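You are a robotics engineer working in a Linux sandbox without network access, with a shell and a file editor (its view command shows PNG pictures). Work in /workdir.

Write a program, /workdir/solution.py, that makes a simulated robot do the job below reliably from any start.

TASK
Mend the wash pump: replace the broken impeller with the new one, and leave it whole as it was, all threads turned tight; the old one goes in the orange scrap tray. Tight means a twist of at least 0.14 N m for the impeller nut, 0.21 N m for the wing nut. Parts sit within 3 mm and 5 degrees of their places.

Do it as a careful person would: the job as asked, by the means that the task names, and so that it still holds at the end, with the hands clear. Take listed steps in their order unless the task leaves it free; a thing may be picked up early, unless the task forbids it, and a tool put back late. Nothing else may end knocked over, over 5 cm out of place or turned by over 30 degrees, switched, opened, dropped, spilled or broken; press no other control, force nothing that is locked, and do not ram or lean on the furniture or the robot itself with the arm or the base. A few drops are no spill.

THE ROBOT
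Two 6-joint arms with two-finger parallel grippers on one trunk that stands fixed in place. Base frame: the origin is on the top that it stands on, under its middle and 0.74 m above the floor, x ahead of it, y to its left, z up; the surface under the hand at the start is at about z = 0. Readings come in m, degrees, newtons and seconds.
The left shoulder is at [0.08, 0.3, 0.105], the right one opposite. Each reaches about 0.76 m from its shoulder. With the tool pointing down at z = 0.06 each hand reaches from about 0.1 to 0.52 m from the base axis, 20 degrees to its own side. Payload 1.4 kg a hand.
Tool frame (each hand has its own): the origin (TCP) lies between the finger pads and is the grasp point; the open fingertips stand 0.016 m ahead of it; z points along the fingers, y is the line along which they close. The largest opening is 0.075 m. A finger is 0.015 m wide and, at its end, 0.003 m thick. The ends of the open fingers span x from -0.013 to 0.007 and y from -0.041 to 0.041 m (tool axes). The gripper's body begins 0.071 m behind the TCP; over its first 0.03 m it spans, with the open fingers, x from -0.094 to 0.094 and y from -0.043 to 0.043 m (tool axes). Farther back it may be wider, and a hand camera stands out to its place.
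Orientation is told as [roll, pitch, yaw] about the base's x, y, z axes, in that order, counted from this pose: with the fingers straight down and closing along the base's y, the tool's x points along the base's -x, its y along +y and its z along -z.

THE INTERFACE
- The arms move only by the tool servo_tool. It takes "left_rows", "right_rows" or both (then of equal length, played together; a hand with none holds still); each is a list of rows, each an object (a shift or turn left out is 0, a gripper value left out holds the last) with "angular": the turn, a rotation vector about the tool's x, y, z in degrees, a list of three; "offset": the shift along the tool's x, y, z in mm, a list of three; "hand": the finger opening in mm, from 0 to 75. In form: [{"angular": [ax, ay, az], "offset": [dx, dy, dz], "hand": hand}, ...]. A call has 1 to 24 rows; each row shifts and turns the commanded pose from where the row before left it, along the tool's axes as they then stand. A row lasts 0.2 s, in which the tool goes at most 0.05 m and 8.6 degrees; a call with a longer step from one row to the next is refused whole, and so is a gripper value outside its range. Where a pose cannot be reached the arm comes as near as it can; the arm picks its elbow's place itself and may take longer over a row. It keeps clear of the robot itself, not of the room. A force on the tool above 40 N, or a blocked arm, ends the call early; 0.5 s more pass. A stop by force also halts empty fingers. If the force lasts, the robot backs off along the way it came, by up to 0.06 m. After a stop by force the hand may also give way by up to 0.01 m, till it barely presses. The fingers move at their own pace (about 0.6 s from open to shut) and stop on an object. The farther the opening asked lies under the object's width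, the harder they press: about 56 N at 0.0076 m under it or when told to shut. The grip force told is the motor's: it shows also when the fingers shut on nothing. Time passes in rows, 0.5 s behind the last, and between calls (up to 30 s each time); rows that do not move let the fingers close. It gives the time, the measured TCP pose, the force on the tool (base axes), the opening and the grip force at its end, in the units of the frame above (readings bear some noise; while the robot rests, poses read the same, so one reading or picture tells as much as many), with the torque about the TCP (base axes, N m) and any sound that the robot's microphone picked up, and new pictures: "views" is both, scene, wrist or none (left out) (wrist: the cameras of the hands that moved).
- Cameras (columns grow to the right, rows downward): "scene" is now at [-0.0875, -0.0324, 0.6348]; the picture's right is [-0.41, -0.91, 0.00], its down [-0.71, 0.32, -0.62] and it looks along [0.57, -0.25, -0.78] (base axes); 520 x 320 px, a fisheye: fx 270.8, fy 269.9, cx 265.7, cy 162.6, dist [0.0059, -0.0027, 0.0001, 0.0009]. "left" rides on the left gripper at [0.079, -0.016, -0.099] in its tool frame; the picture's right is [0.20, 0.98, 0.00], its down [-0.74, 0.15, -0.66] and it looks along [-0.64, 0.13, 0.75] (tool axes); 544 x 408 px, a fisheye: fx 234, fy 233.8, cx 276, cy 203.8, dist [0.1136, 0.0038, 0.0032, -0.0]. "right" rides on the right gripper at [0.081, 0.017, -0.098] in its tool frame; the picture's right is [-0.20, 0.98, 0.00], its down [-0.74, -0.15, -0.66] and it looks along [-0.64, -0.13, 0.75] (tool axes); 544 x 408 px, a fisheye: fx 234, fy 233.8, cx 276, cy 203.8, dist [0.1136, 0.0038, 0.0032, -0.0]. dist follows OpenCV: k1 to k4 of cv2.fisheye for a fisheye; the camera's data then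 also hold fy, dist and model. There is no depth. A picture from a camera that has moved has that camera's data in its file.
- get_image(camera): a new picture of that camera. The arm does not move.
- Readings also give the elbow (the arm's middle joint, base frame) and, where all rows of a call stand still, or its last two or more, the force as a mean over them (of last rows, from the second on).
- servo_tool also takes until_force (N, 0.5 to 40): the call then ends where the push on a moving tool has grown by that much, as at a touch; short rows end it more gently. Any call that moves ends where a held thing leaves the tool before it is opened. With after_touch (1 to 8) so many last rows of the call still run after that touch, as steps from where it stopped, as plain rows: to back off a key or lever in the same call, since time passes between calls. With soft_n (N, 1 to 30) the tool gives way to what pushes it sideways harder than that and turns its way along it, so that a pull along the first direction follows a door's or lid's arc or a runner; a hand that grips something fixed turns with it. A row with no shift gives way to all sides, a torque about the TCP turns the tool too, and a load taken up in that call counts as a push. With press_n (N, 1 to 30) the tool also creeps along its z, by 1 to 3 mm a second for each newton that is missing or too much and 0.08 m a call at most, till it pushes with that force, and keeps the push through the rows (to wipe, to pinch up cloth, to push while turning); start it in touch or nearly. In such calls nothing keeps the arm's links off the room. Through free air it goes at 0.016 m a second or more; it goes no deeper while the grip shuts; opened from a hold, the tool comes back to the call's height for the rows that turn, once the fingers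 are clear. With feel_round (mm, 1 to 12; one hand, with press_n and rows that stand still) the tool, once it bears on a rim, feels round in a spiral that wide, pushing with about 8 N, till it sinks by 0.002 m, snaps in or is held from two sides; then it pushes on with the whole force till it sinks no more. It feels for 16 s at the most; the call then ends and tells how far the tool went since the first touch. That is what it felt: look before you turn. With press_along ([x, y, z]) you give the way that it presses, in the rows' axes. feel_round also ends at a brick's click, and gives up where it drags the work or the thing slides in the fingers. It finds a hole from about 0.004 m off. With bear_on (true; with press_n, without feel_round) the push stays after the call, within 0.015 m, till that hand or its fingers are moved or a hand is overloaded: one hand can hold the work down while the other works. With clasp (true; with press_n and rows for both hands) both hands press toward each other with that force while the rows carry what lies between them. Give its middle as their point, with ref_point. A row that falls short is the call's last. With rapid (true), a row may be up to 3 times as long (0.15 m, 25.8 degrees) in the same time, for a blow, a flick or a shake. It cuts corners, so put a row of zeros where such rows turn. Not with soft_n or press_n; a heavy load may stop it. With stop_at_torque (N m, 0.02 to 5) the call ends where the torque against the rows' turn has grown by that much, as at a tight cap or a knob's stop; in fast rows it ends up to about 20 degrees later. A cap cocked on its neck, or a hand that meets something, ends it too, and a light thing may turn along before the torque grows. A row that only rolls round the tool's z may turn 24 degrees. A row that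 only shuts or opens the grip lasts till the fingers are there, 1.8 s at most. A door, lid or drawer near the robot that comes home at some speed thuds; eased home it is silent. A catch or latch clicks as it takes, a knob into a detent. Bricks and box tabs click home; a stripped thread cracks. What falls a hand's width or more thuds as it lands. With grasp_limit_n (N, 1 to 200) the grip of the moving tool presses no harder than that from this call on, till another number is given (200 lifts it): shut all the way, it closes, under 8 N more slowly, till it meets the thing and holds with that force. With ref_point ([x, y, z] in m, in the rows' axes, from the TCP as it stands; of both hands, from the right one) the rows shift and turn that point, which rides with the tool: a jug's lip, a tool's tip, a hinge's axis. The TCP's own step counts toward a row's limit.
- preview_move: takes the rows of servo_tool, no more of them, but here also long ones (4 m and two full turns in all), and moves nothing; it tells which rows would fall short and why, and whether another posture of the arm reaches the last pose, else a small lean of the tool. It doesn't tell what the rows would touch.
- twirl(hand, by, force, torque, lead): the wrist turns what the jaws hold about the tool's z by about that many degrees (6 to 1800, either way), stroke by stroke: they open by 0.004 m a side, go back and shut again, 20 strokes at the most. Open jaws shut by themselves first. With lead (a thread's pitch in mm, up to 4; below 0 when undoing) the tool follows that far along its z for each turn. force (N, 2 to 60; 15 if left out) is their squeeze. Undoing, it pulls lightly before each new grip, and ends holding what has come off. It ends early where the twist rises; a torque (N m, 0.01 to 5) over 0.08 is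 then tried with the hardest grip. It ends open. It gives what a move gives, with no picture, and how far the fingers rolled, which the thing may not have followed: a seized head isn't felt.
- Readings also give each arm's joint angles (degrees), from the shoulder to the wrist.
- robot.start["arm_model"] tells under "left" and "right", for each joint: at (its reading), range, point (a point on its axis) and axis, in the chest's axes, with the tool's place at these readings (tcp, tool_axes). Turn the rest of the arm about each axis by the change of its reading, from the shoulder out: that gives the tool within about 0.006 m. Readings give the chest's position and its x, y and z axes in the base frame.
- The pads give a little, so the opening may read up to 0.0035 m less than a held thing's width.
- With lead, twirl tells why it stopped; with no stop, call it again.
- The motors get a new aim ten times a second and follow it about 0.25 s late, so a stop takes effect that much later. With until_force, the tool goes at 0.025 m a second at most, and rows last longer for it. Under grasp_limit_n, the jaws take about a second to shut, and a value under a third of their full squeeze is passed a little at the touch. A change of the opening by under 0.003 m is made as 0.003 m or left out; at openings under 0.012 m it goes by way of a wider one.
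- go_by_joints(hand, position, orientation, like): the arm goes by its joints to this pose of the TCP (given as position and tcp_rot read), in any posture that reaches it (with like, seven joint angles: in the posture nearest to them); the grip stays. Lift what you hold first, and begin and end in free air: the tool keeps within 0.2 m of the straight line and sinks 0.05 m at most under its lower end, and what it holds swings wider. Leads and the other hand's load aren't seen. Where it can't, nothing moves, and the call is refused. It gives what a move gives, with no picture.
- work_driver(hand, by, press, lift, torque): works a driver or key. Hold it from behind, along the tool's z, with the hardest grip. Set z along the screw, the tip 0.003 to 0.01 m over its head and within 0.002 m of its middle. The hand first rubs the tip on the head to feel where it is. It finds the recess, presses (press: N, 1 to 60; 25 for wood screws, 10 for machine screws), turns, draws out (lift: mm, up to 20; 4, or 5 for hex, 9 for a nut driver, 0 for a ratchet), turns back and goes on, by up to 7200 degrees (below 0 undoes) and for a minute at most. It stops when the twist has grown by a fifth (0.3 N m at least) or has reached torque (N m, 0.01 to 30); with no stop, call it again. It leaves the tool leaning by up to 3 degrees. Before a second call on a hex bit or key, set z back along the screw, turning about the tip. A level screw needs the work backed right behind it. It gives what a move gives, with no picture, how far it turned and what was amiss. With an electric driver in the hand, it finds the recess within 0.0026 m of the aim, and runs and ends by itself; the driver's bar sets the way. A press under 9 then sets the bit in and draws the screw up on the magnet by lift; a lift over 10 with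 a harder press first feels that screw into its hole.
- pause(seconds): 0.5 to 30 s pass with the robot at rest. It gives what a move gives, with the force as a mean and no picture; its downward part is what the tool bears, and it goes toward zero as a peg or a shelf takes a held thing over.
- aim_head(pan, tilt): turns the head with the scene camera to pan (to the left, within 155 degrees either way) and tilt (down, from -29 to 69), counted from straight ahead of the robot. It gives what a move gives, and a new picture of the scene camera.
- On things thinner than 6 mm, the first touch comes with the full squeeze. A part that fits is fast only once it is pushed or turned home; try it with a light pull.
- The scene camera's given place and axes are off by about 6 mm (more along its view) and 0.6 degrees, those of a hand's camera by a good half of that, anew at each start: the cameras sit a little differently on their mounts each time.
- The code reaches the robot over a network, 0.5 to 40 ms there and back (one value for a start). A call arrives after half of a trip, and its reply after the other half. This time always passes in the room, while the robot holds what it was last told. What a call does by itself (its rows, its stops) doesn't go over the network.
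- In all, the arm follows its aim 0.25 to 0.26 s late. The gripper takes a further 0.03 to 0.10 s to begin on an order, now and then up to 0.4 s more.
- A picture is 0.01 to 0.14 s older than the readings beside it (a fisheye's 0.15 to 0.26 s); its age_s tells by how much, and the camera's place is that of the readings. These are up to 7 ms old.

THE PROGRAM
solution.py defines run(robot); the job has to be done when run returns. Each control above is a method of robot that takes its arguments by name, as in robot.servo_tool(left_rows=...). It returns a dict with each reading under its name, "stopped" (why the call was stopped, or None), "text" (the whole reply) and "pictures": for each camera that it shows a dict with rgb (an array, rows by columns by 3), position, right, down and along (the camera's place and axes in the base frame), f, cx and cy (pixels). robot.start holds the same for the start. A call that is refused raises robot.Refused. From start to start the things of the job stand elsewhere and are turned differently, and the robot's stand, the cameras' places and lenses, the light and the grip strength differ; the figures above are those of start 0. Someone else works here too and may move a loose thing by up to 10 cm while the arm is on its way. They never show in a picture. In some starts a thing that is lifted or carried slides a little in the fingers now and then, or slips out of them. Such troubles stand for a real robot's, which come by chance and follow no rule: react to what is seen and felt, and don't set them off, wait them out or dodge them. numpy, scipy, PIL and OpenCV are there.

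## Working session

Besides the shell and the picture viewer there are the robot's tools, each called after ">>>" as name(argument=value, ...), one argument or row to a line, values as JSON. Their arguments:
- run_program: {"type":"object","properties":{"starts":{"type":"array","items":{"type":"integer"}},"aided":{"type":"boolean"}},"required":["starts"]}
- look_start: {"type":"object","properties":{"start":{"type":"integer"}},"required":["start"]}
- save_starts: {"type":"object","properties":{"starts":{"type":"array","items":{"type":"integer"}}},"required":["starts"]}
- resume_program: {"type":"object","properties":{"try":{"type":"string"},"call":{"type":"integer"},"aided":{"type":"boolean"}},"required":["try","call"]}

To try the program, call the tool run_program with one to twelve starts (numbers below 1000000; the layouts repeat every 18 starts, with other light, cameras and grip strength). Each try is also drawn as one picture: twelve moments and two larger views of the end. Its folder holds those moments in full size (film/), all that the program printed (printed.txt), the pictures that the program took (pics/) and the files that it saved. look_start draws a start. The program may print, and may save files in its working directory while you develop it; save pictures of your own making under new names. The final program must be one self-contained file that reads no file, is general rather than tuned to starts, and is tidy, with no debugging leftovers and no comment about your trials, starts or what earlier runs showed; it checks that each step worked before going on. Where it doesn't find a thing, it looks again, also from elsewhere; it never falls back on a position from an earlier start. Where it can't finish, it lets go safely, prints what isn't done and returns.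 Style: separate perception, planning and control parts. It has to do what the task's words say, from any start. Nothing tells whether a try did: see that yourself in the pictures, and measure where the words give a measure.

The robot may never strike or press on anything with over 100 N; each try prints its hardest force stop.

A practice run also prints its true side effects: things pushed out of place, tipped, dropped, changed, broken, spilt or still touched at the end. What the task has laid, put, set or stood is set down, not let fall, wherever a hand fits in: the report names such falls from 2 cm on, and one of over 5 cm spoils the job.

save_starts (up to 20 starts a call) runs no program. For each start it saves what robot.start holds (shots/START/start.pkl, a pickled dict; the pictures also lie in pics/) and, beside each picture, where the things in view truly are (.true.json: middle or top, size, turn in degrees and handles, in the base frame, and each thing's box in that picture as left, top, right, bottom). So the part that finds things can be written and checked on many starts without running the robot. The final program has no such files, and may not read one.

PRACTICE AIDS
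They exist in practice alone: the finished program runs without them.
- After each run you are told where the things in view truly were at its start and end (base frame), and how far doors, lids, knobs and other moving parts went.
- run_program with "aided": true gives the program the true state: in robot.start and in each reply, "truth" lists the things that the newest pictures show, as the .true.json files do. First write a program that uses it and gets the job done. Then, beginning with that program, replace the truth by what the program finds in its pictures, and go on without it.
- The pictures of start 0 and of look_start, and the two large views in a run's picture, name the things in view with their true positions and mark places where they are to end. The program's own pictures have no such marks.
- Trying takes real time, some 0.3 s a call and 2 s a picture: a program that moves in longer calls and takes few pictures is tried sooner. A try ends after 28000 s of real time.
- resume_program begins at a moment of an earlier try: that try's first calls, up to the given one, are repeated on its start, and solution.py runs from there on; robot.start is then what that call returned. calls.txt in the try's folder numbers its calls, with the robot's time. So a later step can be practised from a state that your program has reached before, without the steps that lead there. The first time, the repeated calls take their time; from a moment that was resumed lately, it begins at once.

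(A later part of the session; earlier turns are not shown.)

```bash
cd /workdir; cat src/f_world.py src/g_planning.py
```

```text
# ======================================================================================
# Perception: the things of the job, how they are followed and how they are found
# ======================================================================================

NEAR_LIMIT, FAR_LIMIT = 80, 490      # the work is done between these distances ahead of the robot


class Thing(Frame):
    """A thing stands in the base frame, or rides on the pump or in a hand."""

    def __init__(self, belief, kind, seat=None):
        super().__init__(belief)
        self.kind, self.seat = kind, seat
        self.lost = True
        self.landmark = False     # whether its edges count in fitting what it rides on
        self.unwound = 0.0        # of a nut on the pump: the turns from its seat

    @property
    def held(self):
        return isinstance(self.parent, ToolFrame)

    @property
    def mishap(self):
        """The covariance of a slide in the fingers, or of a small push."""
        if self.held:
            return self.in_fingers((2.5, 0.3, 2.5, 1.5, 6, 3))
        if self.kind is MOTOR:
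            return spread((4, 4, 0.3, 0.2, 0.2, 2))
        return spread((5, 5, 2, 2, 2, 6))

    def take(self, tool):
        """The fingers have shut on it, which has set it square and midway between them."""
        T = inverse(tool.place) @ self.place
        T = turned(T, (np.degrees(np.arcsin(T[1, 2])) * -1, 0, 0), carry(T, self.kind.tips * UP))
        self.put(tool, shifted(T, (0, -carry(T, self.kind.tips * UP)[1], 0)), np.zeros(6))
        self.belief.loosen(self.slot, self.in_fingers((0.7, 0.2, 0.7, 0.8, 1.5, 11 if self.kind is WING_NUT else 1)))
        self.landmark = False

    def in_fingers(self, sigmas):
        """The covariance of errors along and about the axes of the tool that holds it."""
        return spread(sigmas, inverse(self.T) @ pose((0, 0, 10)))

    def stand(self):
        """The hand has let it go on something level."""
        self.hand_over(None, (0.5, 0.5, 0.5, 0, 0, 2))
        self.displace(inverse(self.T) @ upright(*self.position, yaw_of(self.T)))
        self.belief.remap(self.slot, np.diag([1.0, 1, 1, 0, 0, 1]))
        self.loosen((0, 0, 0, 0.5, 0.5, 0))


class World:
    SURE = 0.42           # the support from which a fit is believed where the thing was expected
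    SURER = 0.5           # the same for a thing that was searched for
    GREEN = 0.06

    def __init__(self):
        self.belief = Belief()
        self.pump, self.tray = Thing(self.belief, MOTOR), Thing(self.belief, TRAY)
        self.housing = Thing(self.belief, HOUSING, pose(PLATE * UP))
        self.ring = Thing(self.belief, GUIDE_RING, pose(PLATE * UP))
        self.cap = Thing(self.belief, CAP, pose(CAP_SEAT * UP))
        self.old = Thing(self.belief, OLD_IMPELLER, pose(IMPELLER_SEAT * UP))
        self.new = Thing(self.belief, NEW_IMPELLER, pose(IMPELLER_SEAT * UP))
        self.nuts = [Thing(self.belief, WING_NUT, pose(stud + WING_SEAT * UP)) for stud in STUDS]
        fitted = [self.housing, self.ring, self.cap, self.old] + self.nuts
        self.things = [self.pump, self.tray, self.new] + fitted
        for part in fitted:
            part.put(self.pump, part.seat, (0.1, 0.1, 0.1, 0.1, 0.1, 0.1))
            part.lost, part.landmark = False, part.kind is not WING_NUT
        self.cells = np.array([(x, y, BOARD) for x in range(NEAR_LIMIT, FAR_LIMIT, 5) for y in range(-640, 641, 5)])
        self.bare = np.zeros(len(self.cells), bool)

    def others(self, thing=None):
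        """The things, apart from one and what rides on it, whose places are known."""
        return [other for other in self.things if other is not thing and not other.lost
                and not (other.parent is self.pump and (thing is self.pump or self.pump.lost))]

    def off_seat(self, part):
        """A part's pose in the frame of its seat."""
        return inverse(self.pump.place @ part.seat) @ part.place

    def looks(self, thing):
        shape = Shape().add(thing.kind.shape)
        for rider in self.things:
            if rider.parent is thing and not rider.lost:
                shape.add(rider.kind.shape, rider.T, rider.landmark)
        return shape

    def screen(self, view, thing=None):
        """All that may hide a thing, in the camera's frame."""
        screen, back = Shape().add(view.screen), inverse(view.camera.place)
        for other in self.others(thing):
            screen.add(other.kind.shape, back @ other.place, False)
        return screen

    def colour_share(self, view, kind, T, screen):
        """How much of a thing's top has its colour; a half if too little of it shows."""
        radius, height = kind.face
        points = carry(T, [radius * direction(angle) + height * UP for angle in range(0, 360, 15)])
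        points = points[view.shows(points, screen)]
        if len(points) < 5:
            return 0.5
        warmth, greenness = view.tints(points)
        return np.mean((kind.warmth[0] < warmth) & (warmth < kind.warmth[1]) & (greenness < self.GREEN))

    def see_fingers(self, view, tool, opening):
        """Corrects the place of a hand's camera by the fingers; tells whether they were found."""
        T, covariance = self.belief.expect(tool, view.camera)
        fit = Fitter(view, finger_edges(opening, inverse(T)[:3, 3]), Shape(), T, covariance).best(5)
        if fit.support > self.SURE:
            self.belief.absorb(tool, view.camera, fit)
        return fit.support > self.SURE

    def see(self, view, thing):
        """Corrects the belief by a picture; tells whether the thing is about where it was expected."""
        shape, screen = self.looks(thing), self.screen(view, thing)
        T, covariance = self.belief.expect(thing, view.camera)
        fit = Fitter(view, shape, screen, T, covariance).best()
        upset = Fitter(view, shape, screen, T, covariance + thing.mishap).best()
        moved = upset.support > max(fit.support + 0.1, self.SURE)
        fit = upset if moved else fit
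        if fit.support < self.SURE or self.colour_share(view, thing.kind, fit.T, screen) < 0.5:
            return False
        if moved:
            self.belief.loosen(thing.slot, thing.mishap)
        self.belief.absorb(thing, view.camera, fit)
        return True

    def turn_scores(self, view, thing):
        """How well the picture agrees with each turn of a thing about its axis, in steps of five degrees."""
        T, covariance = self.belief.expect(thing, view.camera)
        return Fitter(view, thing.kind.shape, self.screen(view, thing), T, covariance).turn_scores(T, thing.kind.period)

    def fit_freely(self, view, thing, screen, T):
        """The best fit near a pose, with the thing turned in any way about its axis."""
        shape, covariance = self.looks(thing), spread((5, 5, 5, 4, 4, 6))
        fitter = Fitter(view, shape, screen, T, covariance)
        fit = fitter.refine(T, (5, 4, 3, 2, 1.5, 1.5))
        if not thing.kind.period:
            return fit
        scores = fitter.turn_scores(fit.T, thing.kind.period)
        peaks = np.where((scores >= np.roll(scores, 1)) & (scores >= np.roll(scores, -1)), scores, 0)
        guesses = [fit.T @ upright(0, 0, 0, 5 * index) for index in np.argsort(-peaks)[:3]]
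        fits = [Fitter(view, shape, screen, guess, covariance).refine(guess) for guess in guesses]
        return max([fit] + fits, key=lambda each: each.support)

    def leads(self, view, thing, screen, centre, reach, floor):
        """Poses on a level near a point where the picture has edges like the thing's, the likeliest first."""
        shape, back, tile = self.looks(thing), inverse(view.camera.place), spread((9, 9, 0.5, 0.3, 0.3, 0.3))
        offsets = 45.0 * np.arange(-int(reach / 45), int(reach / 45) + 1)
        spots = [centre[:2] + (x, y) for x in offsets for y in offsets if np.hypot(x, y) <= reach + 20]
        guesses = [back @ upright(x, y, floor) for x, y in spots if NEAR_LIMIT < x < FAR_LIMIT]
        if thing.kind is TRAY:
            guesses = [T @ upright(0, 0, 0, yaw) for T in guesses if self.colour_share(view, TRAY, T, screen) > 0.5
                       for yaw in range(0, 90, 10)]
        leads = [lead for T in guesses for lead in Fitter(view, shape, screen, T, tile).starts(2)]
        taken = [other.position for other in self.others(thing) if other not in (self.pump, self.tray)]
        for _, T in sorted(leads, key=lambda lead: -lead[0]):
            position = carry(view.camera.place, T[:3, 3])
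            if all(np.linalg.norm(position - other) > 8 for other in taken):
                taken.append(position)
                if self.colour_share(view, thing.kind, T, screen) > 0.55:
                    yield T

    def search(self, view, thing, centre, reach, floor=BOARD):
        """Looks for a thing that stands on a level anywhere near a point; tells whether it is there."""
        screen = self.screen(view, thing)
        fits = [self.fit_freely(view, thing, screen, T)
                for T in islice(self.leads(view, thing, screen, centre, reach, floor), 5)]
        fits = [fit for fit in fits if fit.support > self.SURER and fit.count > 0.35 * len(thing.kind.shape.edges)
                and self.colour_share(view, thing.kind, fit.T, screen) > 0.75]
        if not fits:
            return False
        T = max(fits, key=lambda fit: fit.support).T
        place = view.camera.place @ T
        rocking = {MOTOR: 0.15, TRAY: 1.5}.get(thing.kind, 5)
        thing.put(None, upright(*place[:2, 3], floor, yaw_of(place)), (30, 30, 0.3 + rocking / 2, rocking, rocking, 10))
        thing.lost = False
        fitter = Fitter(view, self.looks(thing), screen, *self.belief.expect(thing, view.camera))
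        self.belief.absorb(thing, view.camera, fitter.refine(T))
        return True

    def search_pump(self, view, part):
        """Looks for a lost part on its seat, then lying on the pump; tells whether it is there."""
        was, height = part.place, np.clip(part.unwound, 0, THREAD)
        part.put(self.pump, raised(part.seat, height), (0.7, 0.7, 1.5, 1, 1, 1))
        part.landmark = False
        if part.kind is WING_NUT:
            part.displace(upright(0, 0, 0, 5 * np.argmax(self.turn_scores(view, part))))
        elif part.kind is GUIDE_RING:
            part.displace(upright(0, 0, 0, yaw_of(inverse(part.place) @ was)))
        if self.see(view, part) and np.hypot(*self.off_seat(part)[:2, 3]) < 3:
            part.lost = False
            return True
        part.put(None, was, np.ones(6))
        floors = [PLATE] + [WING_SEAT] * (self.housing.parent is self.pump and not self.housing.lost)
        return any(self.search(view, part, self.pump.position, 70, self.pump.position[2] + floor) for floor in floors)

    def map_board(self, view, within=None):
        """Notes which cells of the board the picture shows bare."""
        chosen = np.nonzero(np.ones(len(self.cells)) if within is None else within)[0]
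        back, screen = inverse(view.camera.place), self.screen(view)
        for angle in (0, 90, 180, 270):
            chosen = chosen[view.shows(carry(back, self.cells[chosen] + 6 * direction(angle)), screen)]
        if len(chosen):
            warmth, greenness = view.tints(carry(back, self.cells[chosen]))
            self.bare[chosen] = (greenness > self.GREEN) & (warmth > -0.2)

    def is_bare(self, points, margin):
        """Whether the board is bare under some points and a little way round them."""
        low, high = points.min(0)[:2] - margin, points.max(0)[:2] + margin
        under = ((self.cells[:, :2] >= low) & (self.cells[:, :2] <= high)).all(1)
        return low[0] > NEAR_LIMIT and self.bare[under].mean() > 0.985


# ======================================================================================
# Planning: how parts are held, where they are put, and ways that keep the gripper clear
# ======================================================================================

def down(position, yaw):
    """The tool pointing straight down, with its camera looking towards `yaw`."""
    return pose(position, turn((0, 0, yaw)) @ TOOL_DOWN)


def tool_yaw(T):
    return heading(T[:3, 1]) - 90


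def hold_of(kind, yaw, pitch):
    """The tool's pose in the frame of a part that it holds, pitched about the line of closing."""
    T = down((kind.tips + 16) * UP, yaw)
    T = turned(T, -pitch * T[:3, 1], (kind.tips + 6) * UP)
    return raised(T, kind.tips - carry(T, [(7, 0, 16), (-13, 0, 16)])[:, 2].min())


def within_reach(tool, T, slack=3.0, most=55.0):
    """T with the fingers leaning away from the arm's base as far as the wrist needs it, or None."""
    axis, fingertips, lean = direction(tool.chain.bearing(T[:3, 3]) - 90), carry(T, (0, 0, 10)), 0.0
    while lean <= most:
        candidate = turned(T, lean * axis, fingertips)
        lack = slack - tool.slack(candidate)
        if lack <= 0:
            return candidate
        lean += min(0.2 + lack / 2, 4)
    return None


def skin(corners, spacing):
    """Points all over the convex hull of some corners."""
    points = []
    for triangle in corners[ConvexHull(corners).simplices]:
        count = int(np.linalg.norm(triangle - np.roll(triangle, 1, 0), axis=1).max() / spacing) + 1
        shares = np.array([(a, b, count - a - b) for a in range(count + 1) for b in range(count + 1 - a)])
        points.append(shares @ triangle / count)
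    points = np.vstack([corners] + points)
    return points[np.unique(np.round(points / (0.7 * spacing)), axis=0, return_index=True)[1]]


@lru_cache(maxsize=None)
def gripper_points(opening, camera_side):
    spacings = (5, 9, 5, 9, 16, 18, 16)
    return np.vstack([skin(*pair) for pair in zip(gripper_pieces(opening, camera_side), spacings)])


@lru_cache(maxsize=None)
def part_points(kind):
    rims = [carry(solid.frame, [solid.radius * direction(angle) + z * UP
                                for angle in range(0, 360, 20) for z in (solid.low, solid.high)])
            for solid in kind.shape.solids if isinstance(solid, Tube)]
    return np.vstack(rims + [kind.shape.edges[:, :3]])


def clearance(points, T, obstacles):
    return obstacles.distance(carry(T, points)).min()


class Planner:
    PITCHES = (0, 2, 4, 6, 8, 11, 14, 18, 22, 26, 30)
    MARGIN = 14.0
    PUMP_BERTH = 185.0    # from the pump's axis to a parked part, so that the gripper's body clears the pump

    def __init__(self, world, tools):
        self.world, self.tools = world, tools
        beyond = [(x, y, z) for x, z in ((FAR_LIMIT, 0), (FAR_LIMIT + 110, 270), (900, 270), (900, 0)) for y in (-900, 900)]
        self.room = Shape().block(beyond).tube(50, -50, 100).tube(38, 0, 700, frame=pose(axes=turn((0, -10, 0))))
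        for tool in tools:
            self.room.tube(62, -50, 150, frame=pose(tool.chain.points[0] * (1, 1, 0)))

    def obstacles(self, without=None):
        shape = Shape().add(self.room)
        for thing in self.world.others(without):
            if not thing.held:
                shape.add(thing.kind.shape, thing.place, False)
        return shape

    def nearest_tools(self, point):
        return sorted(self.tools, key=lambda tool: flat_distance(tool.chain.points[0], point))

    def route(self, tool, start, goal, points):
        """Joint angles that lead up, across and down with the points clear of everything, or None."""
        first, last = tool.angles_for(start, tool.angles), tool.angles_for(goal)
        if tool.chain.slack(last) < 0:
            return None
        obstacles = self.obstacles()
        ends = [(T[:3, 3], clearance(points, T, obstacles) - 2) for T in (start, goal)]

        def is_clear(a, b):
            for share in np.linspace(0, 1, int(np.abs(b - a).max() / 3) + 3)[1:]:
                T = tool.chain.forward(a + (b - a) * share + tool.bias)[0]
                needed = min([self.MARGIN] + [room + 0.25 * flat_distance(end, T[:3, 3]) for end, room in ends])
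                if clearance(points, T, obstacles) < needed:
                    return False
            return True

        def above(T, height):
            lifts = np.linspace(0, height - T[2, 3], int(np.ceil((height - T[2, 3] - 5) / 54)) + 1)[1:]
            poses = [within_reach(tool, raised(T, lift)) for lift in lifts]
            return [None if each is None else tool.angles_for(each) for each in poses]

        if flat_distance(start[:3, 3], goal[:3, 3]) < 30 and is_clear(first, last):
            return [last]
        lowest = max(start[2, 3], goal[2, 3], BOARD + 45 + start[2, 3] - carry(start, points)[:, 2].min())
        for height in lowest + np.arange(0, 200, 25):
            waypoints = above(start, height) + above(goal, height)[::-1] + [last]
            if all(angles is not None for angles in waypoints) and all(map(is_clear, [first] + waypoints, waypoints)):
                return waypoints
        return None

    def awkwardness(self, tool, kind, T, lift, obstacles):
        """The cost of taking or leaving a part with the tool at T; infinite where that cannot be done."""
        if tool.slack(raised(T, lift)) < 1.5 or tool.slack(T) < 1.5:
            return np.inf
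        points = gripper_points(int(kind.gape), tool.camera_side)
        room = clearance(points[points[:, 2] < 8], T, obstacles)
        twist = abs(wrap(tool_yaw(T) - tool.chain.bearing(T[:3, 3])))
        return twist / 30 + max(0, 16 - room) + 40 * abs(T[2, 1]) if room > 2 else np.inf

    def handiest(self, tool, part, hold, places, lift):
        """The cost and the best of some places for a part that is held so, or None."""
        obstacles = self.obstacles(part)
        options = [(self.awkwardness(tool, part.kind, place @ hold, lift, obstacles), place) for place in places]
        cost, place = min(options, key=lambda option: option[0])
        return place if cost < np.inf else None

    def turned_ways(self, tool, hold, place):
        """A place turned about its axis so that the tool faces in various ways."""
        ahead = tool.chain.bearing(place[:3, 3]) - tool_yaw(place @ hold)
        return [place @ upright(0, 0, 0, ahead + twist) for twist in range(-90, 91, 30)]

    def on_pump(self, tool, part, hold):
        """The part's place on the pump, if the tool can bring it there."""
        seat, lift = self.world.pump.place @ part.seat, part.kind.entry + 4
        if part.kind.tight:
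            ways = self.turned_ways(tool, hold, seat)
            return ways[-1] if min(tool.slack(raised(way @ hold, lift)) for way in ways[2:5]) > 0.5 else None
        keeps_its_turn = part.kind in (HOUSING, GUIDE_RING)
        return self.handiest(tool, part, hold, [seat] if keeps_its_turn else self.turned_ways(tool, hold, seat), lift)

    def in_tray(self, tool, part, hold):
        floor = upright(*self.world.tray.position + TRAY_FLOOR * UP)
        return self.handiest(tool, part, hold, self.turned_ways(tool, hold, floor), 10)

    def on_board(self, tool, part, hold):
        """A free place on the board: large parts stay near the pump, small ones go to the far edge."""
        world, kind = self.world, part.kind
        spots = world.cells[world.bare & (world.cells[:, :2] % 15 == 5).all(1)]
        away = np.hypot(*(spots - world.pump.position)[:, :2].T)
        reach = np.hypot(*(spots - tool.chain.points[0])[:, :2].T)
        order = np.argsort(away + 3 * np.maximum(reach - 350, 0) - (2 * spots[:, 0] if kind.radius < 20 else 0))
        order = order[((away > self.PUMP_BERTH - 0.3 * kind.radius) & (reach > 175) & (reach < 470))[order]]
        obstacles, tried = self.obstacles(part), []
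        for spot in spots[order]:
            if obstacles.distance([spot + 5 * UP])[0] < min(kind.radius, 50) + 28:
                continue
            if any(flat_distance(spot, other) < 30 for other in tried):
                continue
            ways = [upright(*spot, yaw_of(part.place))] if kind is HOUSING else self.turned_ways(tool, hold, pose(spot))
            if self.has_room(part, ways[0], obstacles, 18):
                place = self.handiest(tool, part, hold, ways, 10)
                tried.append(spot)
                if place is not None or len(tried) == 5:
                    return place
        return None

    def has_room(self, part, place, obstacles, margin):
        rim = [part.kind.radius * direction(angle) for angle in range(0, 360, 15)]
        points = carry(place, part_points(HOUSING) if part.kind is HOUSING else rim)
        return self.world.is_bare(points, margin) and obstacles.distance(points).min() > margin + 6

    def grasp(self, part, destination):
        """A tool and a hold with which a part can be taken and brought to its destination, or None."""
        kind, obstacles = part.kind, self.obstacles(part)
        seated = part.parent is self.world.pump
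        for pitch in self.PITCHES:
            for tool in self.nearest_tools(part.position):
                ahead = tool.chain.bearing(part.position) - yaw_of(part.place)
                yaws = (0, 180) if kind is WING_NUT else ahead + np.arange(-105, 106, 15)
                holds = [hold_of(kind, yaw, pitch) for yaw in yaws]
                if seated and kind.tight:
                    holds = holds[:1] if self.on_pump(tool, part, holds[0]) is not None else []
                else:
                    lift = kind.entry + 4 if seated else 10
                    costs = [self.awkwardness(tool, kind, part.place @ hold, lift, obstacles) for hold in holds]
                    holds = [holds[index] for index in np.argsort(costs) if costs[index] < np.inf]
                for hold in holds[:len(holds) if kind in (HOUSING, GUIDE_RING) and not seated else 1]:
                    if destination(tool, part, hold) is not None:
                        return tool, hold
        return None
```

```bash
cd /workdir; cat src/h_hand.py src/i_lookout.py src/j_nuts.py
```

```text
# ======================================================================================
# Control: the head, and one arm with its gripper and camera. Poses are true ones, not readings.
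# ======================================================================================

class Trouble(Exception):
    """A step did not work out."""


class Head:
    def __init__(self, robot, belief):
        self.robot, self.neck = robot, Frame(belief)
        self.camera = Frame(belief, self.neck, np.eye(4), (5, 5, 9, 0.6, 0.6, 0.6))

    def look(self, pan):
        picture = self.robot.aim_head(pan=pan, tilt=62 - abs(pan) / 7)['pictures']['scene']
        self.neck.put(None, camera_pose(picture), (1, 1, 1, 0.1, 0.1, 0.1))
        return View(picture, self.camera, Shape())


class Hand:
    MOST_ROWS = 24

    def __init__(self, robot, side, belief):
        start = robot.start
        chest = pose(np.array(start['chest position']) * 1000, squared(np.array(start['chest axes'], float).T))
        self.robot, self.side = robot, side
        self.chain = Chain(start['arm_model'][side], chest)
        self.tool = ToolFrame(belief, self.chain, 1 if side == 'right' else -1)
        self.note(start)
        self.aim = self.reading
        self.mount = inverse(self.reading) @ camera_pose(start['pictures'][side])
        self.camera = Frame(belief, self.tool, self.mount, (3, 3, 4.5, 0.4, 0.4, 0.4))
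        self.load = None
        self.still, self.retired = True, False

    def note(self, reply):
        def value(name):
            return np.array(reply[f'{self.side}_{name}'], float)

        axes = Rotation.from_euler('xyz', value('tcp_rot'), degrees=True).as_matrix() @ TOOL_DOWN
        self.reading = pose(value('position') * 1000, axes)
        self.force = value('mean force' if f'{self.side}_mean force' in reply else 'wrist_force')
        self.torque, self.opening, self.squeeze = value('wrist_torque'), value('opening') * 1000, value('grasp_force')
        self.tool.read(self.reading)

    @property
    def place(self):
        return self.tool.place

    @property
    def aimed(self):
        """The true pose that the arm was last sent to."""
        return self.chain.forward(self.chain.solve(self.aim, self.tool.angles) + self.tool.bias)[0]

    @property
    def miss(self):
        """The step from where the arm is read to where it was sent, which friction has left."""
        return step_of(inverse(self.reading) @ self.aim)

    @property
    def points(self):
        """Points all over the gripper and its load, in the tool's frame."""
        points = gripper_points(5 * int(np.ceil(self.opening / 5)), self.tool.camera_side)
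        return np.vstack([points, carry(self.load.T, part_points(self.load.kind))]) if self.load else points

    def holds(self, kind):
        return self.squeeze > 5 and abs(self.opening - kind.width) < 2.5

    def play(self, rows, **options):
        """Sends rows; tells whether they all ran."""
        for first in range(0, len(rows), self.MOST_ROWS):
            reply = self.robot.servo_tool(**{f'{self.side}_rows': rows[first:first + self.MOST_ROWS]}, **options)
            self.note(reply)
            stopped = reply['stopped'] or 'out of reach' in reply['text']
            self.still = not stopped and len(rows) > 1 and not rows[-1] and not rows[-2]
            if stopped:
                self.aim = self.reading
            if self.load and ('left the tool' in (reply['stopped'] or '') or not self.holds(self.load.kind)):
                part, self.load = self.load, None
                part.put(None, part.place, np.ones(6))
                part.lost = True
                raise Trouble(f'the {part.kind.name} has slipped out of the fingers')
            if stopped:
                return False
        return True

    def rows_along(self, readings, pace, swing):
        rows = []
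        for goal in readings:
            start = self.aim
            distance, angle = gap(start, goal)
            count = max(1, int(np.ceil(distance / pace - 1e-6)), int(np.ceil(angle / swing - 1e-6)))
            for number in range(count):
                following = between(start, goal, (number + 1) / count)
                step = step_of(inverse(self.aim) @ following)
                rows.append({'offset': step[:3].tolist(), 'angular': step[3:].tolist()})
                self.aim = following
        return rows

    def rows_through(self, poses, pace=30.0, swing=8.0):
        """Rows that lead through true poses, leaning a little where the wrist is at its limit."""
        poses = [within_reach(self.tool, T, 0.3, 6) for T in poses]
        if any(T is None for T in poses):
            raise Trouble(f'the {self.side} arm cannot reach there')
        return self.rows_along([self.chain.forward(self.tool.angles_for(T))[0] for T in poses], pace, swing)

    def move(self, T, pace=30.0, trim=False, **options):
        """Goes straight to a pose; with trim it also makes up for its sideways miss so far."""
        start, miss, up = self.aimed, np.clip(self.miss, -4, 4), self.reading[2, :3]
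        distance, angle = gap(start, T)
        count = int(np.ceil(max(distance / 30, angle / 7, 0.01)))
        rows = self.rows_through([between(start, T, (n + 1) / count) for n in range(count)], pace, 7.5)
        if trim:
            rows[0]['offset'] = (rows[0]['offset'] + 0.8 * (miss[:3] - up * (up @ miss[:3]))).tolist()
            rows[0]['angular'] = (rows[0]['angular'] + 0.8 * np.clip(miss[3:], -0.7, 0.7)).tolist()
        return self.play(rows + [{}, {}], **options)

    def swing(self, waypoints, opening=None):
        """Goes through joint angles, each leg straight in the joints."""
        readings, start = [], self.chain.solve(self.aim, self.tool.angles)
        for goal in waypoints:
            distance, angle = gap(self.chain.forward(start)[0], self.chain.forward(goal)[0])
            count = int(np.ceil(max(distance / 27, angle / 7.3, np.abs(goal - start).max() / 9, 0.01)))
            readings += [self.chain.forward(start + (goal - start) * (n + 1) / count)[0] for n in range(count)]
            start = goal
        rows = self.rows_along(readings, 40.0, 8.5)
        if opening is not None:
            rows[len(rows) // 2]['hand'] = float(opening)
        return self.play(rows + [{}, {}])

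    def settle(self, tolerance=0.6, tries=2):
        """Makes up for what friction leaves between the aim and the reading."""
        for _ in range(tries):
            miss = np.clip(self.miss, -4, 4)
            if np.linalg.norm(miss[:3]) < tolerance and np.linalg.norm(miss[3:]) < tolerance:
                break
            self.play([{'offset': miss[:3].tolist(), 'angular': miss[3:].tolist()}, {}, {}])

    def grip(self, opening):
        self.play([{'hand': float(opening)}, {}, {}])

    def look(self):
        if not self.still:
            self.play([{}, {}])
        picture = self.robot.get_image(camera=self.side)['pictures'][self.side]
        self.reading = camera_pose(picture) @ inverse(self.mount)
        self.tool.read(self.reading)
        return View(picture, self.camera, Shape().add(gripper_screen(round(float(self.opening))), inverse(self.camera.T)))


class Arms:
    """Both arms. One works at a time, while the other waits to the side."""

    WAITING_HEIGHT = 185.0

    def __init__(self, robot, world):
        self.hands = [Hand(robot, side, world.belief) for side in ('left', 'right')]
        self.planner = Planner(world, [hand.tool for hand in self.hands])

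    def hand_of(self, tool):
        return next(hand for hand in self.hands if hand.tool is tool)

    def travel(self, hand, T, opening=None):
        """Brings a hand to a pose, leaning as it must, by a clear way."""
        for other in self.hands:
            if other is not hand:
                self.retire(other)
        hand.retired = False
        self.go(hand, T, opening)

    def go(self, hand, T, opening=None):
        goal, points = within_reach(hand.tool, T), hand.points
        if opening is not None:
            points = np.vstack([points, gripper_points(int(opening), hand.tool.camera_side)])
        waypoints = None if goal is None else self.planner.route(hand.tool, hand.aimed, goal, points)
        if waypoints is None:
            raise Trouble(f'there is no clear way for the {hand.side} arm')
        if not hand.swing(waypoints, opening):
            raise Trouble(f'the {hand.side} arm was stopped on its way')

    def retire(self, hand):
        if not hand.retired:
            outward = -55 * hand.tool.camera_side
            self.go(hand, down(hand.chain.points[0] * (1, 1, 0) + 260 * direction(outward) + self.WAITING_HEIGHT * UP, outward))
            hand.retired = True

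    def rise(self, hand, height):
        """Straight up, for as long as nothing holds the hand back; tells whether it got there."""
        goal = within_reach(hand.tool, raised(hand.aimed, height), 1.0)
        return goal is not None and hand.move(goal, 20 if hand.load is None else 8)


# ======================================================================================
# Control: where the cameras are taken to learn about the arms and to find things
# ======================================================================================

class Lookout:
    PUMP_OUTLOOKS = ((20, 190, 0), (10, 175, -80), (20, 165, 0), (10, 175, 80), (40, 185, 30))

    def __init__(self, robot, world, arms):
        self.world, self.arms, self.head = world, arms, Head(robot, world.belief)
        self.middle = np.array([(NEAR_LIMIT + FAR_LIMIT) / 2, 0, 0])

    def survey(self):
        """Takes the arms out of the head's view, finds the things and maps the bare board."""
        world = self.world
        for hand in self.arms.hands:
            self.arms.retire(hand)
        for pan in (0, -35, 35):
            view = self.head.look(pan)
            for thing in (world.pump, world.tray, world.new):
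                if thing.lost:
                    world.search(view, thing, self.middle, 620)
            world.map_board(view, ~world.bare)
            if not any(thing.lost for thing in world.things):
                break
        if world.pump.lost:
            self.find(world.pump)

    def calibrate(self):
        """Learns how each hand's camera and joints are off, and how the wing nuts are turned."""
        world, scores = self.world, 0
        for hand in self.arms.hands:
            self.learn_camera(hand)
            for short, height, twist in self.PUMP_OUTLOOKS:
                self.hover(hand, world.pump.position, height, twist, short)
                view = self.spot(hand, world.pump)
                scores = scores + np.array([world.turn_scores(view, nut) for nut in world.nuts])
        for nut, row in zip(world.nuts, scores):
            nut.displace(upright(0, 0, 0, 5 * np.argmax(row)))

    def learn_camera(self, hand):
        found = 0
        for bearing in (0, 25, -25):
            place = hand.chain.points[0] * (1, 1, 0) + 240 * direction(bearing) + 180 * UP
            self.arms.travel(hand, down(place, bearing), 45)
            for opening in (45, 15, 75):
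                hand.grip(opening)
                found += self.world.see_fingers(hand.look(), hand.tool, hand.opening)
            if found >= 3:
                return
        if not found:
            raise Trouble(f'the {hand.side} camera does not show the fingers')

    def hover(self, hand, point, height, twist=0.0, short=0.0):
        """Holds a hand's camera over a point."""
        bearing = hand.chain.bearing(point)
        reach = max(flat_distance(point, hand.chain.points[0]) - short, 170)
        place = hand.chain.points[0] * (1, 1, 0) + reach * direction(bearing) + height * UP
        self.arms.travel(hand, down(place, bearing + twist), None if hand.load else 75)

    def spot(self, hand, thing):
        """Looks where a thing should be, and round there if it has been moved."""
        view = hand.look()
        if self.world.see(view, thing) or self.world.search(view, thing, thing.position, 135):
            return view
        thing.lost = True
        raise Trouble(f'the {thing.kind.name} is not where it was')

    def look_round(self, thing, point, twists=(0, -70, 70)):
        """Looks for a thing near a point with a hand's camera; tells whether it was found."""
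        world, point = self.world, np.array(point)
        hands = [self.arms.hand_of(tool) for tool in self.arms.planner.nearest_tools(point)]
        near_pump = not world.pump.lost and thing is not world.pump and flat_distance(point, world.pump.position) < 150
        height = 190 if near_pump or thing.kind.radius > 50 else 130
        for twist in twists:
            try:
                self.hover(hands[0], point, height, twist, 10)
            except Trouble:
                continue
            view = hands[0].look()
            if near_pump and world.see(view, world.pump) and thing.seat is not None and world.search_pump(view, thing):
                return True
            if world.search(view, thing, point, 180):
                return True
        return False

    def find(self, thing):
        """Looks for a lost thing where it was last, then with the head, then all over the table."""
        if np.any(thing.position) and self.look_round(thing, thing.position):
            return
        if thing.kind.radius > 20:
            for pan in (0, -35, 35):
                for hand in self.arms.hands:
                    self.arms.retire(hand)
                if self.world.search(self.head.look(pan), thing, self.middle, 620):
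                    thing.lost = True
                    if self.look_round(thing, thing.position):
                        return
        points = [(x, y, 0) for x in (190, 350) for y in range(-450, 451, 180)]
        for point in sorted(points, key=lambda point: flat_distance(point, thing.position)):
            if self.look_round(thing, point, (0,)):
                return
        raise Trouble(f'the {thing.kind.name} cannot be found')


# ======================================================================================
# Control: turning a nut on the pump
# ======================================================================================

class Spanner:
    """Works a nut half a turn at a time. A twist is the tool's yaw from straight away from its arm."""

    LIGHT = 3.0           # how far under the nut's width the fingers are sent for spinning it
    SNUG = 0.09           # the torque that tells that the nut has come down on its seat

    def __init__(self, world, hand, nut, pitch):
        self.world, self.hand, self.nut, self.pitch = world, hand, nut, pitch
        self.ahead = hand.chain.bearing(nut.position)

    @property
    def twist(self):
        return wrap(tool_yaw(self.hand.aimed) - self.ahead)

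    @property
    def first_twist(self):
        """Where the fingers take hold to undo the nut: for a wing nut, on the faces of its wings."""
        if self.nut.kind.period:
            return wrap(yaw_of(self.nut.place) - self.ahead + 18, 180) - 18
        return -90.0

    def pose_at(self, twist, lift=0.0):
        place = self.nut.place
        return raised(place @ hold_of(self.nut.kind, self.ahead + twist - yaw_of(place), self.pitch), lift)

    def rows_to(self, twist, step, lift=0.0, lead=0.0):
        start = self.twist
        shares = np.linspace(0, 1, int(np.ceil(abs(twist - start) / step - 0.05)) + 1)[1:]
        poses = [self.pose_at(start + share * (twist - start), lift + share * lead) for share in shares]
        return self.hand.rows_through(poses, 40.0, 25.5)

    def turn_to(self, twist, step, hard=False, press=0.0, **options):
        """Shuts on the nut and turns it, following its thread; tells whether it went all the way."""
        hand, nut, start = self.hand, self.nut, self.twist
        height = np.clip(nut.unwound, 0, THREAD)
        lead = np.clip(nut.unwound + (twist - start) / 360, 0, THREAD) - height
        shut = [] if hand.squeeze > (35 if hard else 5) else [{'hand': 0.0 if hard else nut.kind.width - self.LIGHT}]
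        done = hand.play(shut + self.rows_to(twist, step, -press, lead) + [{}], rapid=True, **options)
        nut.unwound += (self.twist - start) / 360
        nut.displace(upright(0, 0, np.clip(nut.unwound, 0, THREAD) - height, self.twist - start))
        return done

    def go_back(self, twist, look=False):
        """Opens and turns the hand alone, for a new stroke."""
        hand = self.hand
        if not hand.play([{'hand': float(self.nut.kind.gape)}] + self.rows_to(twist, 22.5) + [{}] * (1 + look), rapid=True):
            raise Trouble(f'the fingers have caught on the {self.nut.kind.name}')
        self.world.pump.loosen((0.15, 0.15, 0, 0, 0, 0.1))
        if look:
            self.world.see(hand.look(), self.world.pump)
            hand.move(self.pose_at(twist), trim=True)

    def take_hold(self):
        """Shuts on the nut; where its wings are in the way, tries again a little further round."""
        hand, nut = self.hand, self.nut
        for _ in range(6):
            hand.grip(nut.kind.width - self.LIGHT)
            if hand.holds(nut.kind):
                if nut.kind.period:
                    nut.displace(upright(0, 0, 0, wrap(tool_yaw(hand.aimed) - yaw_of(nut.place), 180)))
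                return
            if hand.opening < nut.kind.width:
                break
            self.go_back(wrap(self.twist - 30 + 18, 180) - 18)
        hand.grip(nut.kind.gape)
        nut.lost = True
        raise Trouble(f'the fingers do not get hold of the {nut.kind.name}')

    def undo(self):
        """Turns the nut off its thread and lifts it off the pin."""
        hand, nut = self.hand, self.nut
        self.take_hold()
        for stroke in range(24):
            seized = nut.unwound < 0.2
            self.turn_to(90, 8 if seized and stroke == 0 else 22.5, hard=seized)
            if not hand.holds(nut.kind):
                self.go_back(self.twist - 30)
                self.take_hold()
                continue
            if nut.unwound > THREAD + 0.25:
                hand.grip(nut.kind.width - 4.5)
                if hand.move(self.pose_at(90, nut.kind.entry - THREAD + 4), 1.5, until_force=9):
                    nut.displace(pose((nut.kind.entry - THREAD + 4) * UP))
                    return
                hand.move(self.pose_at(90))
            self.go_back(-90, look=stroke % 4 == 0)
        raise Trouble(f'the {nut.kind.name} does not come off')

    def felt_torque(self):
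        """The torque against doing the nut up."""
        readings = []
        for _ in range(2):
            self.hand.play([{}])
            readings.append(self.hand.torque[2])
        return np.mean(readings)

    def do_up(self):
        """Turns the nut, which the hand holds on the start of its thread, down to its seat and tight."""
        nut = self.nut
        for stroke in range(30):
            starting, ending = nut.unwound > THREAD - 1.4, nut.unwound < 1.2
            if self.turn_to(-90, 11.25 if starting or ending else 22.5, press=1.0 * starting, stop_at_torque=self.SNUG):
                if nut.unwound < -3:
                    break
                self.go_back(90, look=stroke % 4 == 1)
            elif self.felt_torque() > self.SNUG:
                if nut.unwound > 2:
                    raise Trouble(f'the {nut.kind.name} has gone on askew')
                nut.unwound = 0.0
                return self.tighten()
            elif self.twist < -80:
                self.go_back(self.twist + 180)
        nut.unwound = THREAD
        raise Trouble(f'the {nut.kind.name} has not found its thread')

    def tighten(self):
        target, torque = self.nut.kind.tight, 0.0
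        for _ in range(60):
            if self.twist < -100:
                self.go_back(self.twist + 180)
            self.turn_to(self.twist - (3 if torque > target / 2 else 6), 6, hard=True)
            torque = self.felt_torque()
            if torque >= target:
                self.nut.unwound = 0.0
                return
        raise Trouble(f'the {self.nut.kind.name} does not get tight')
```

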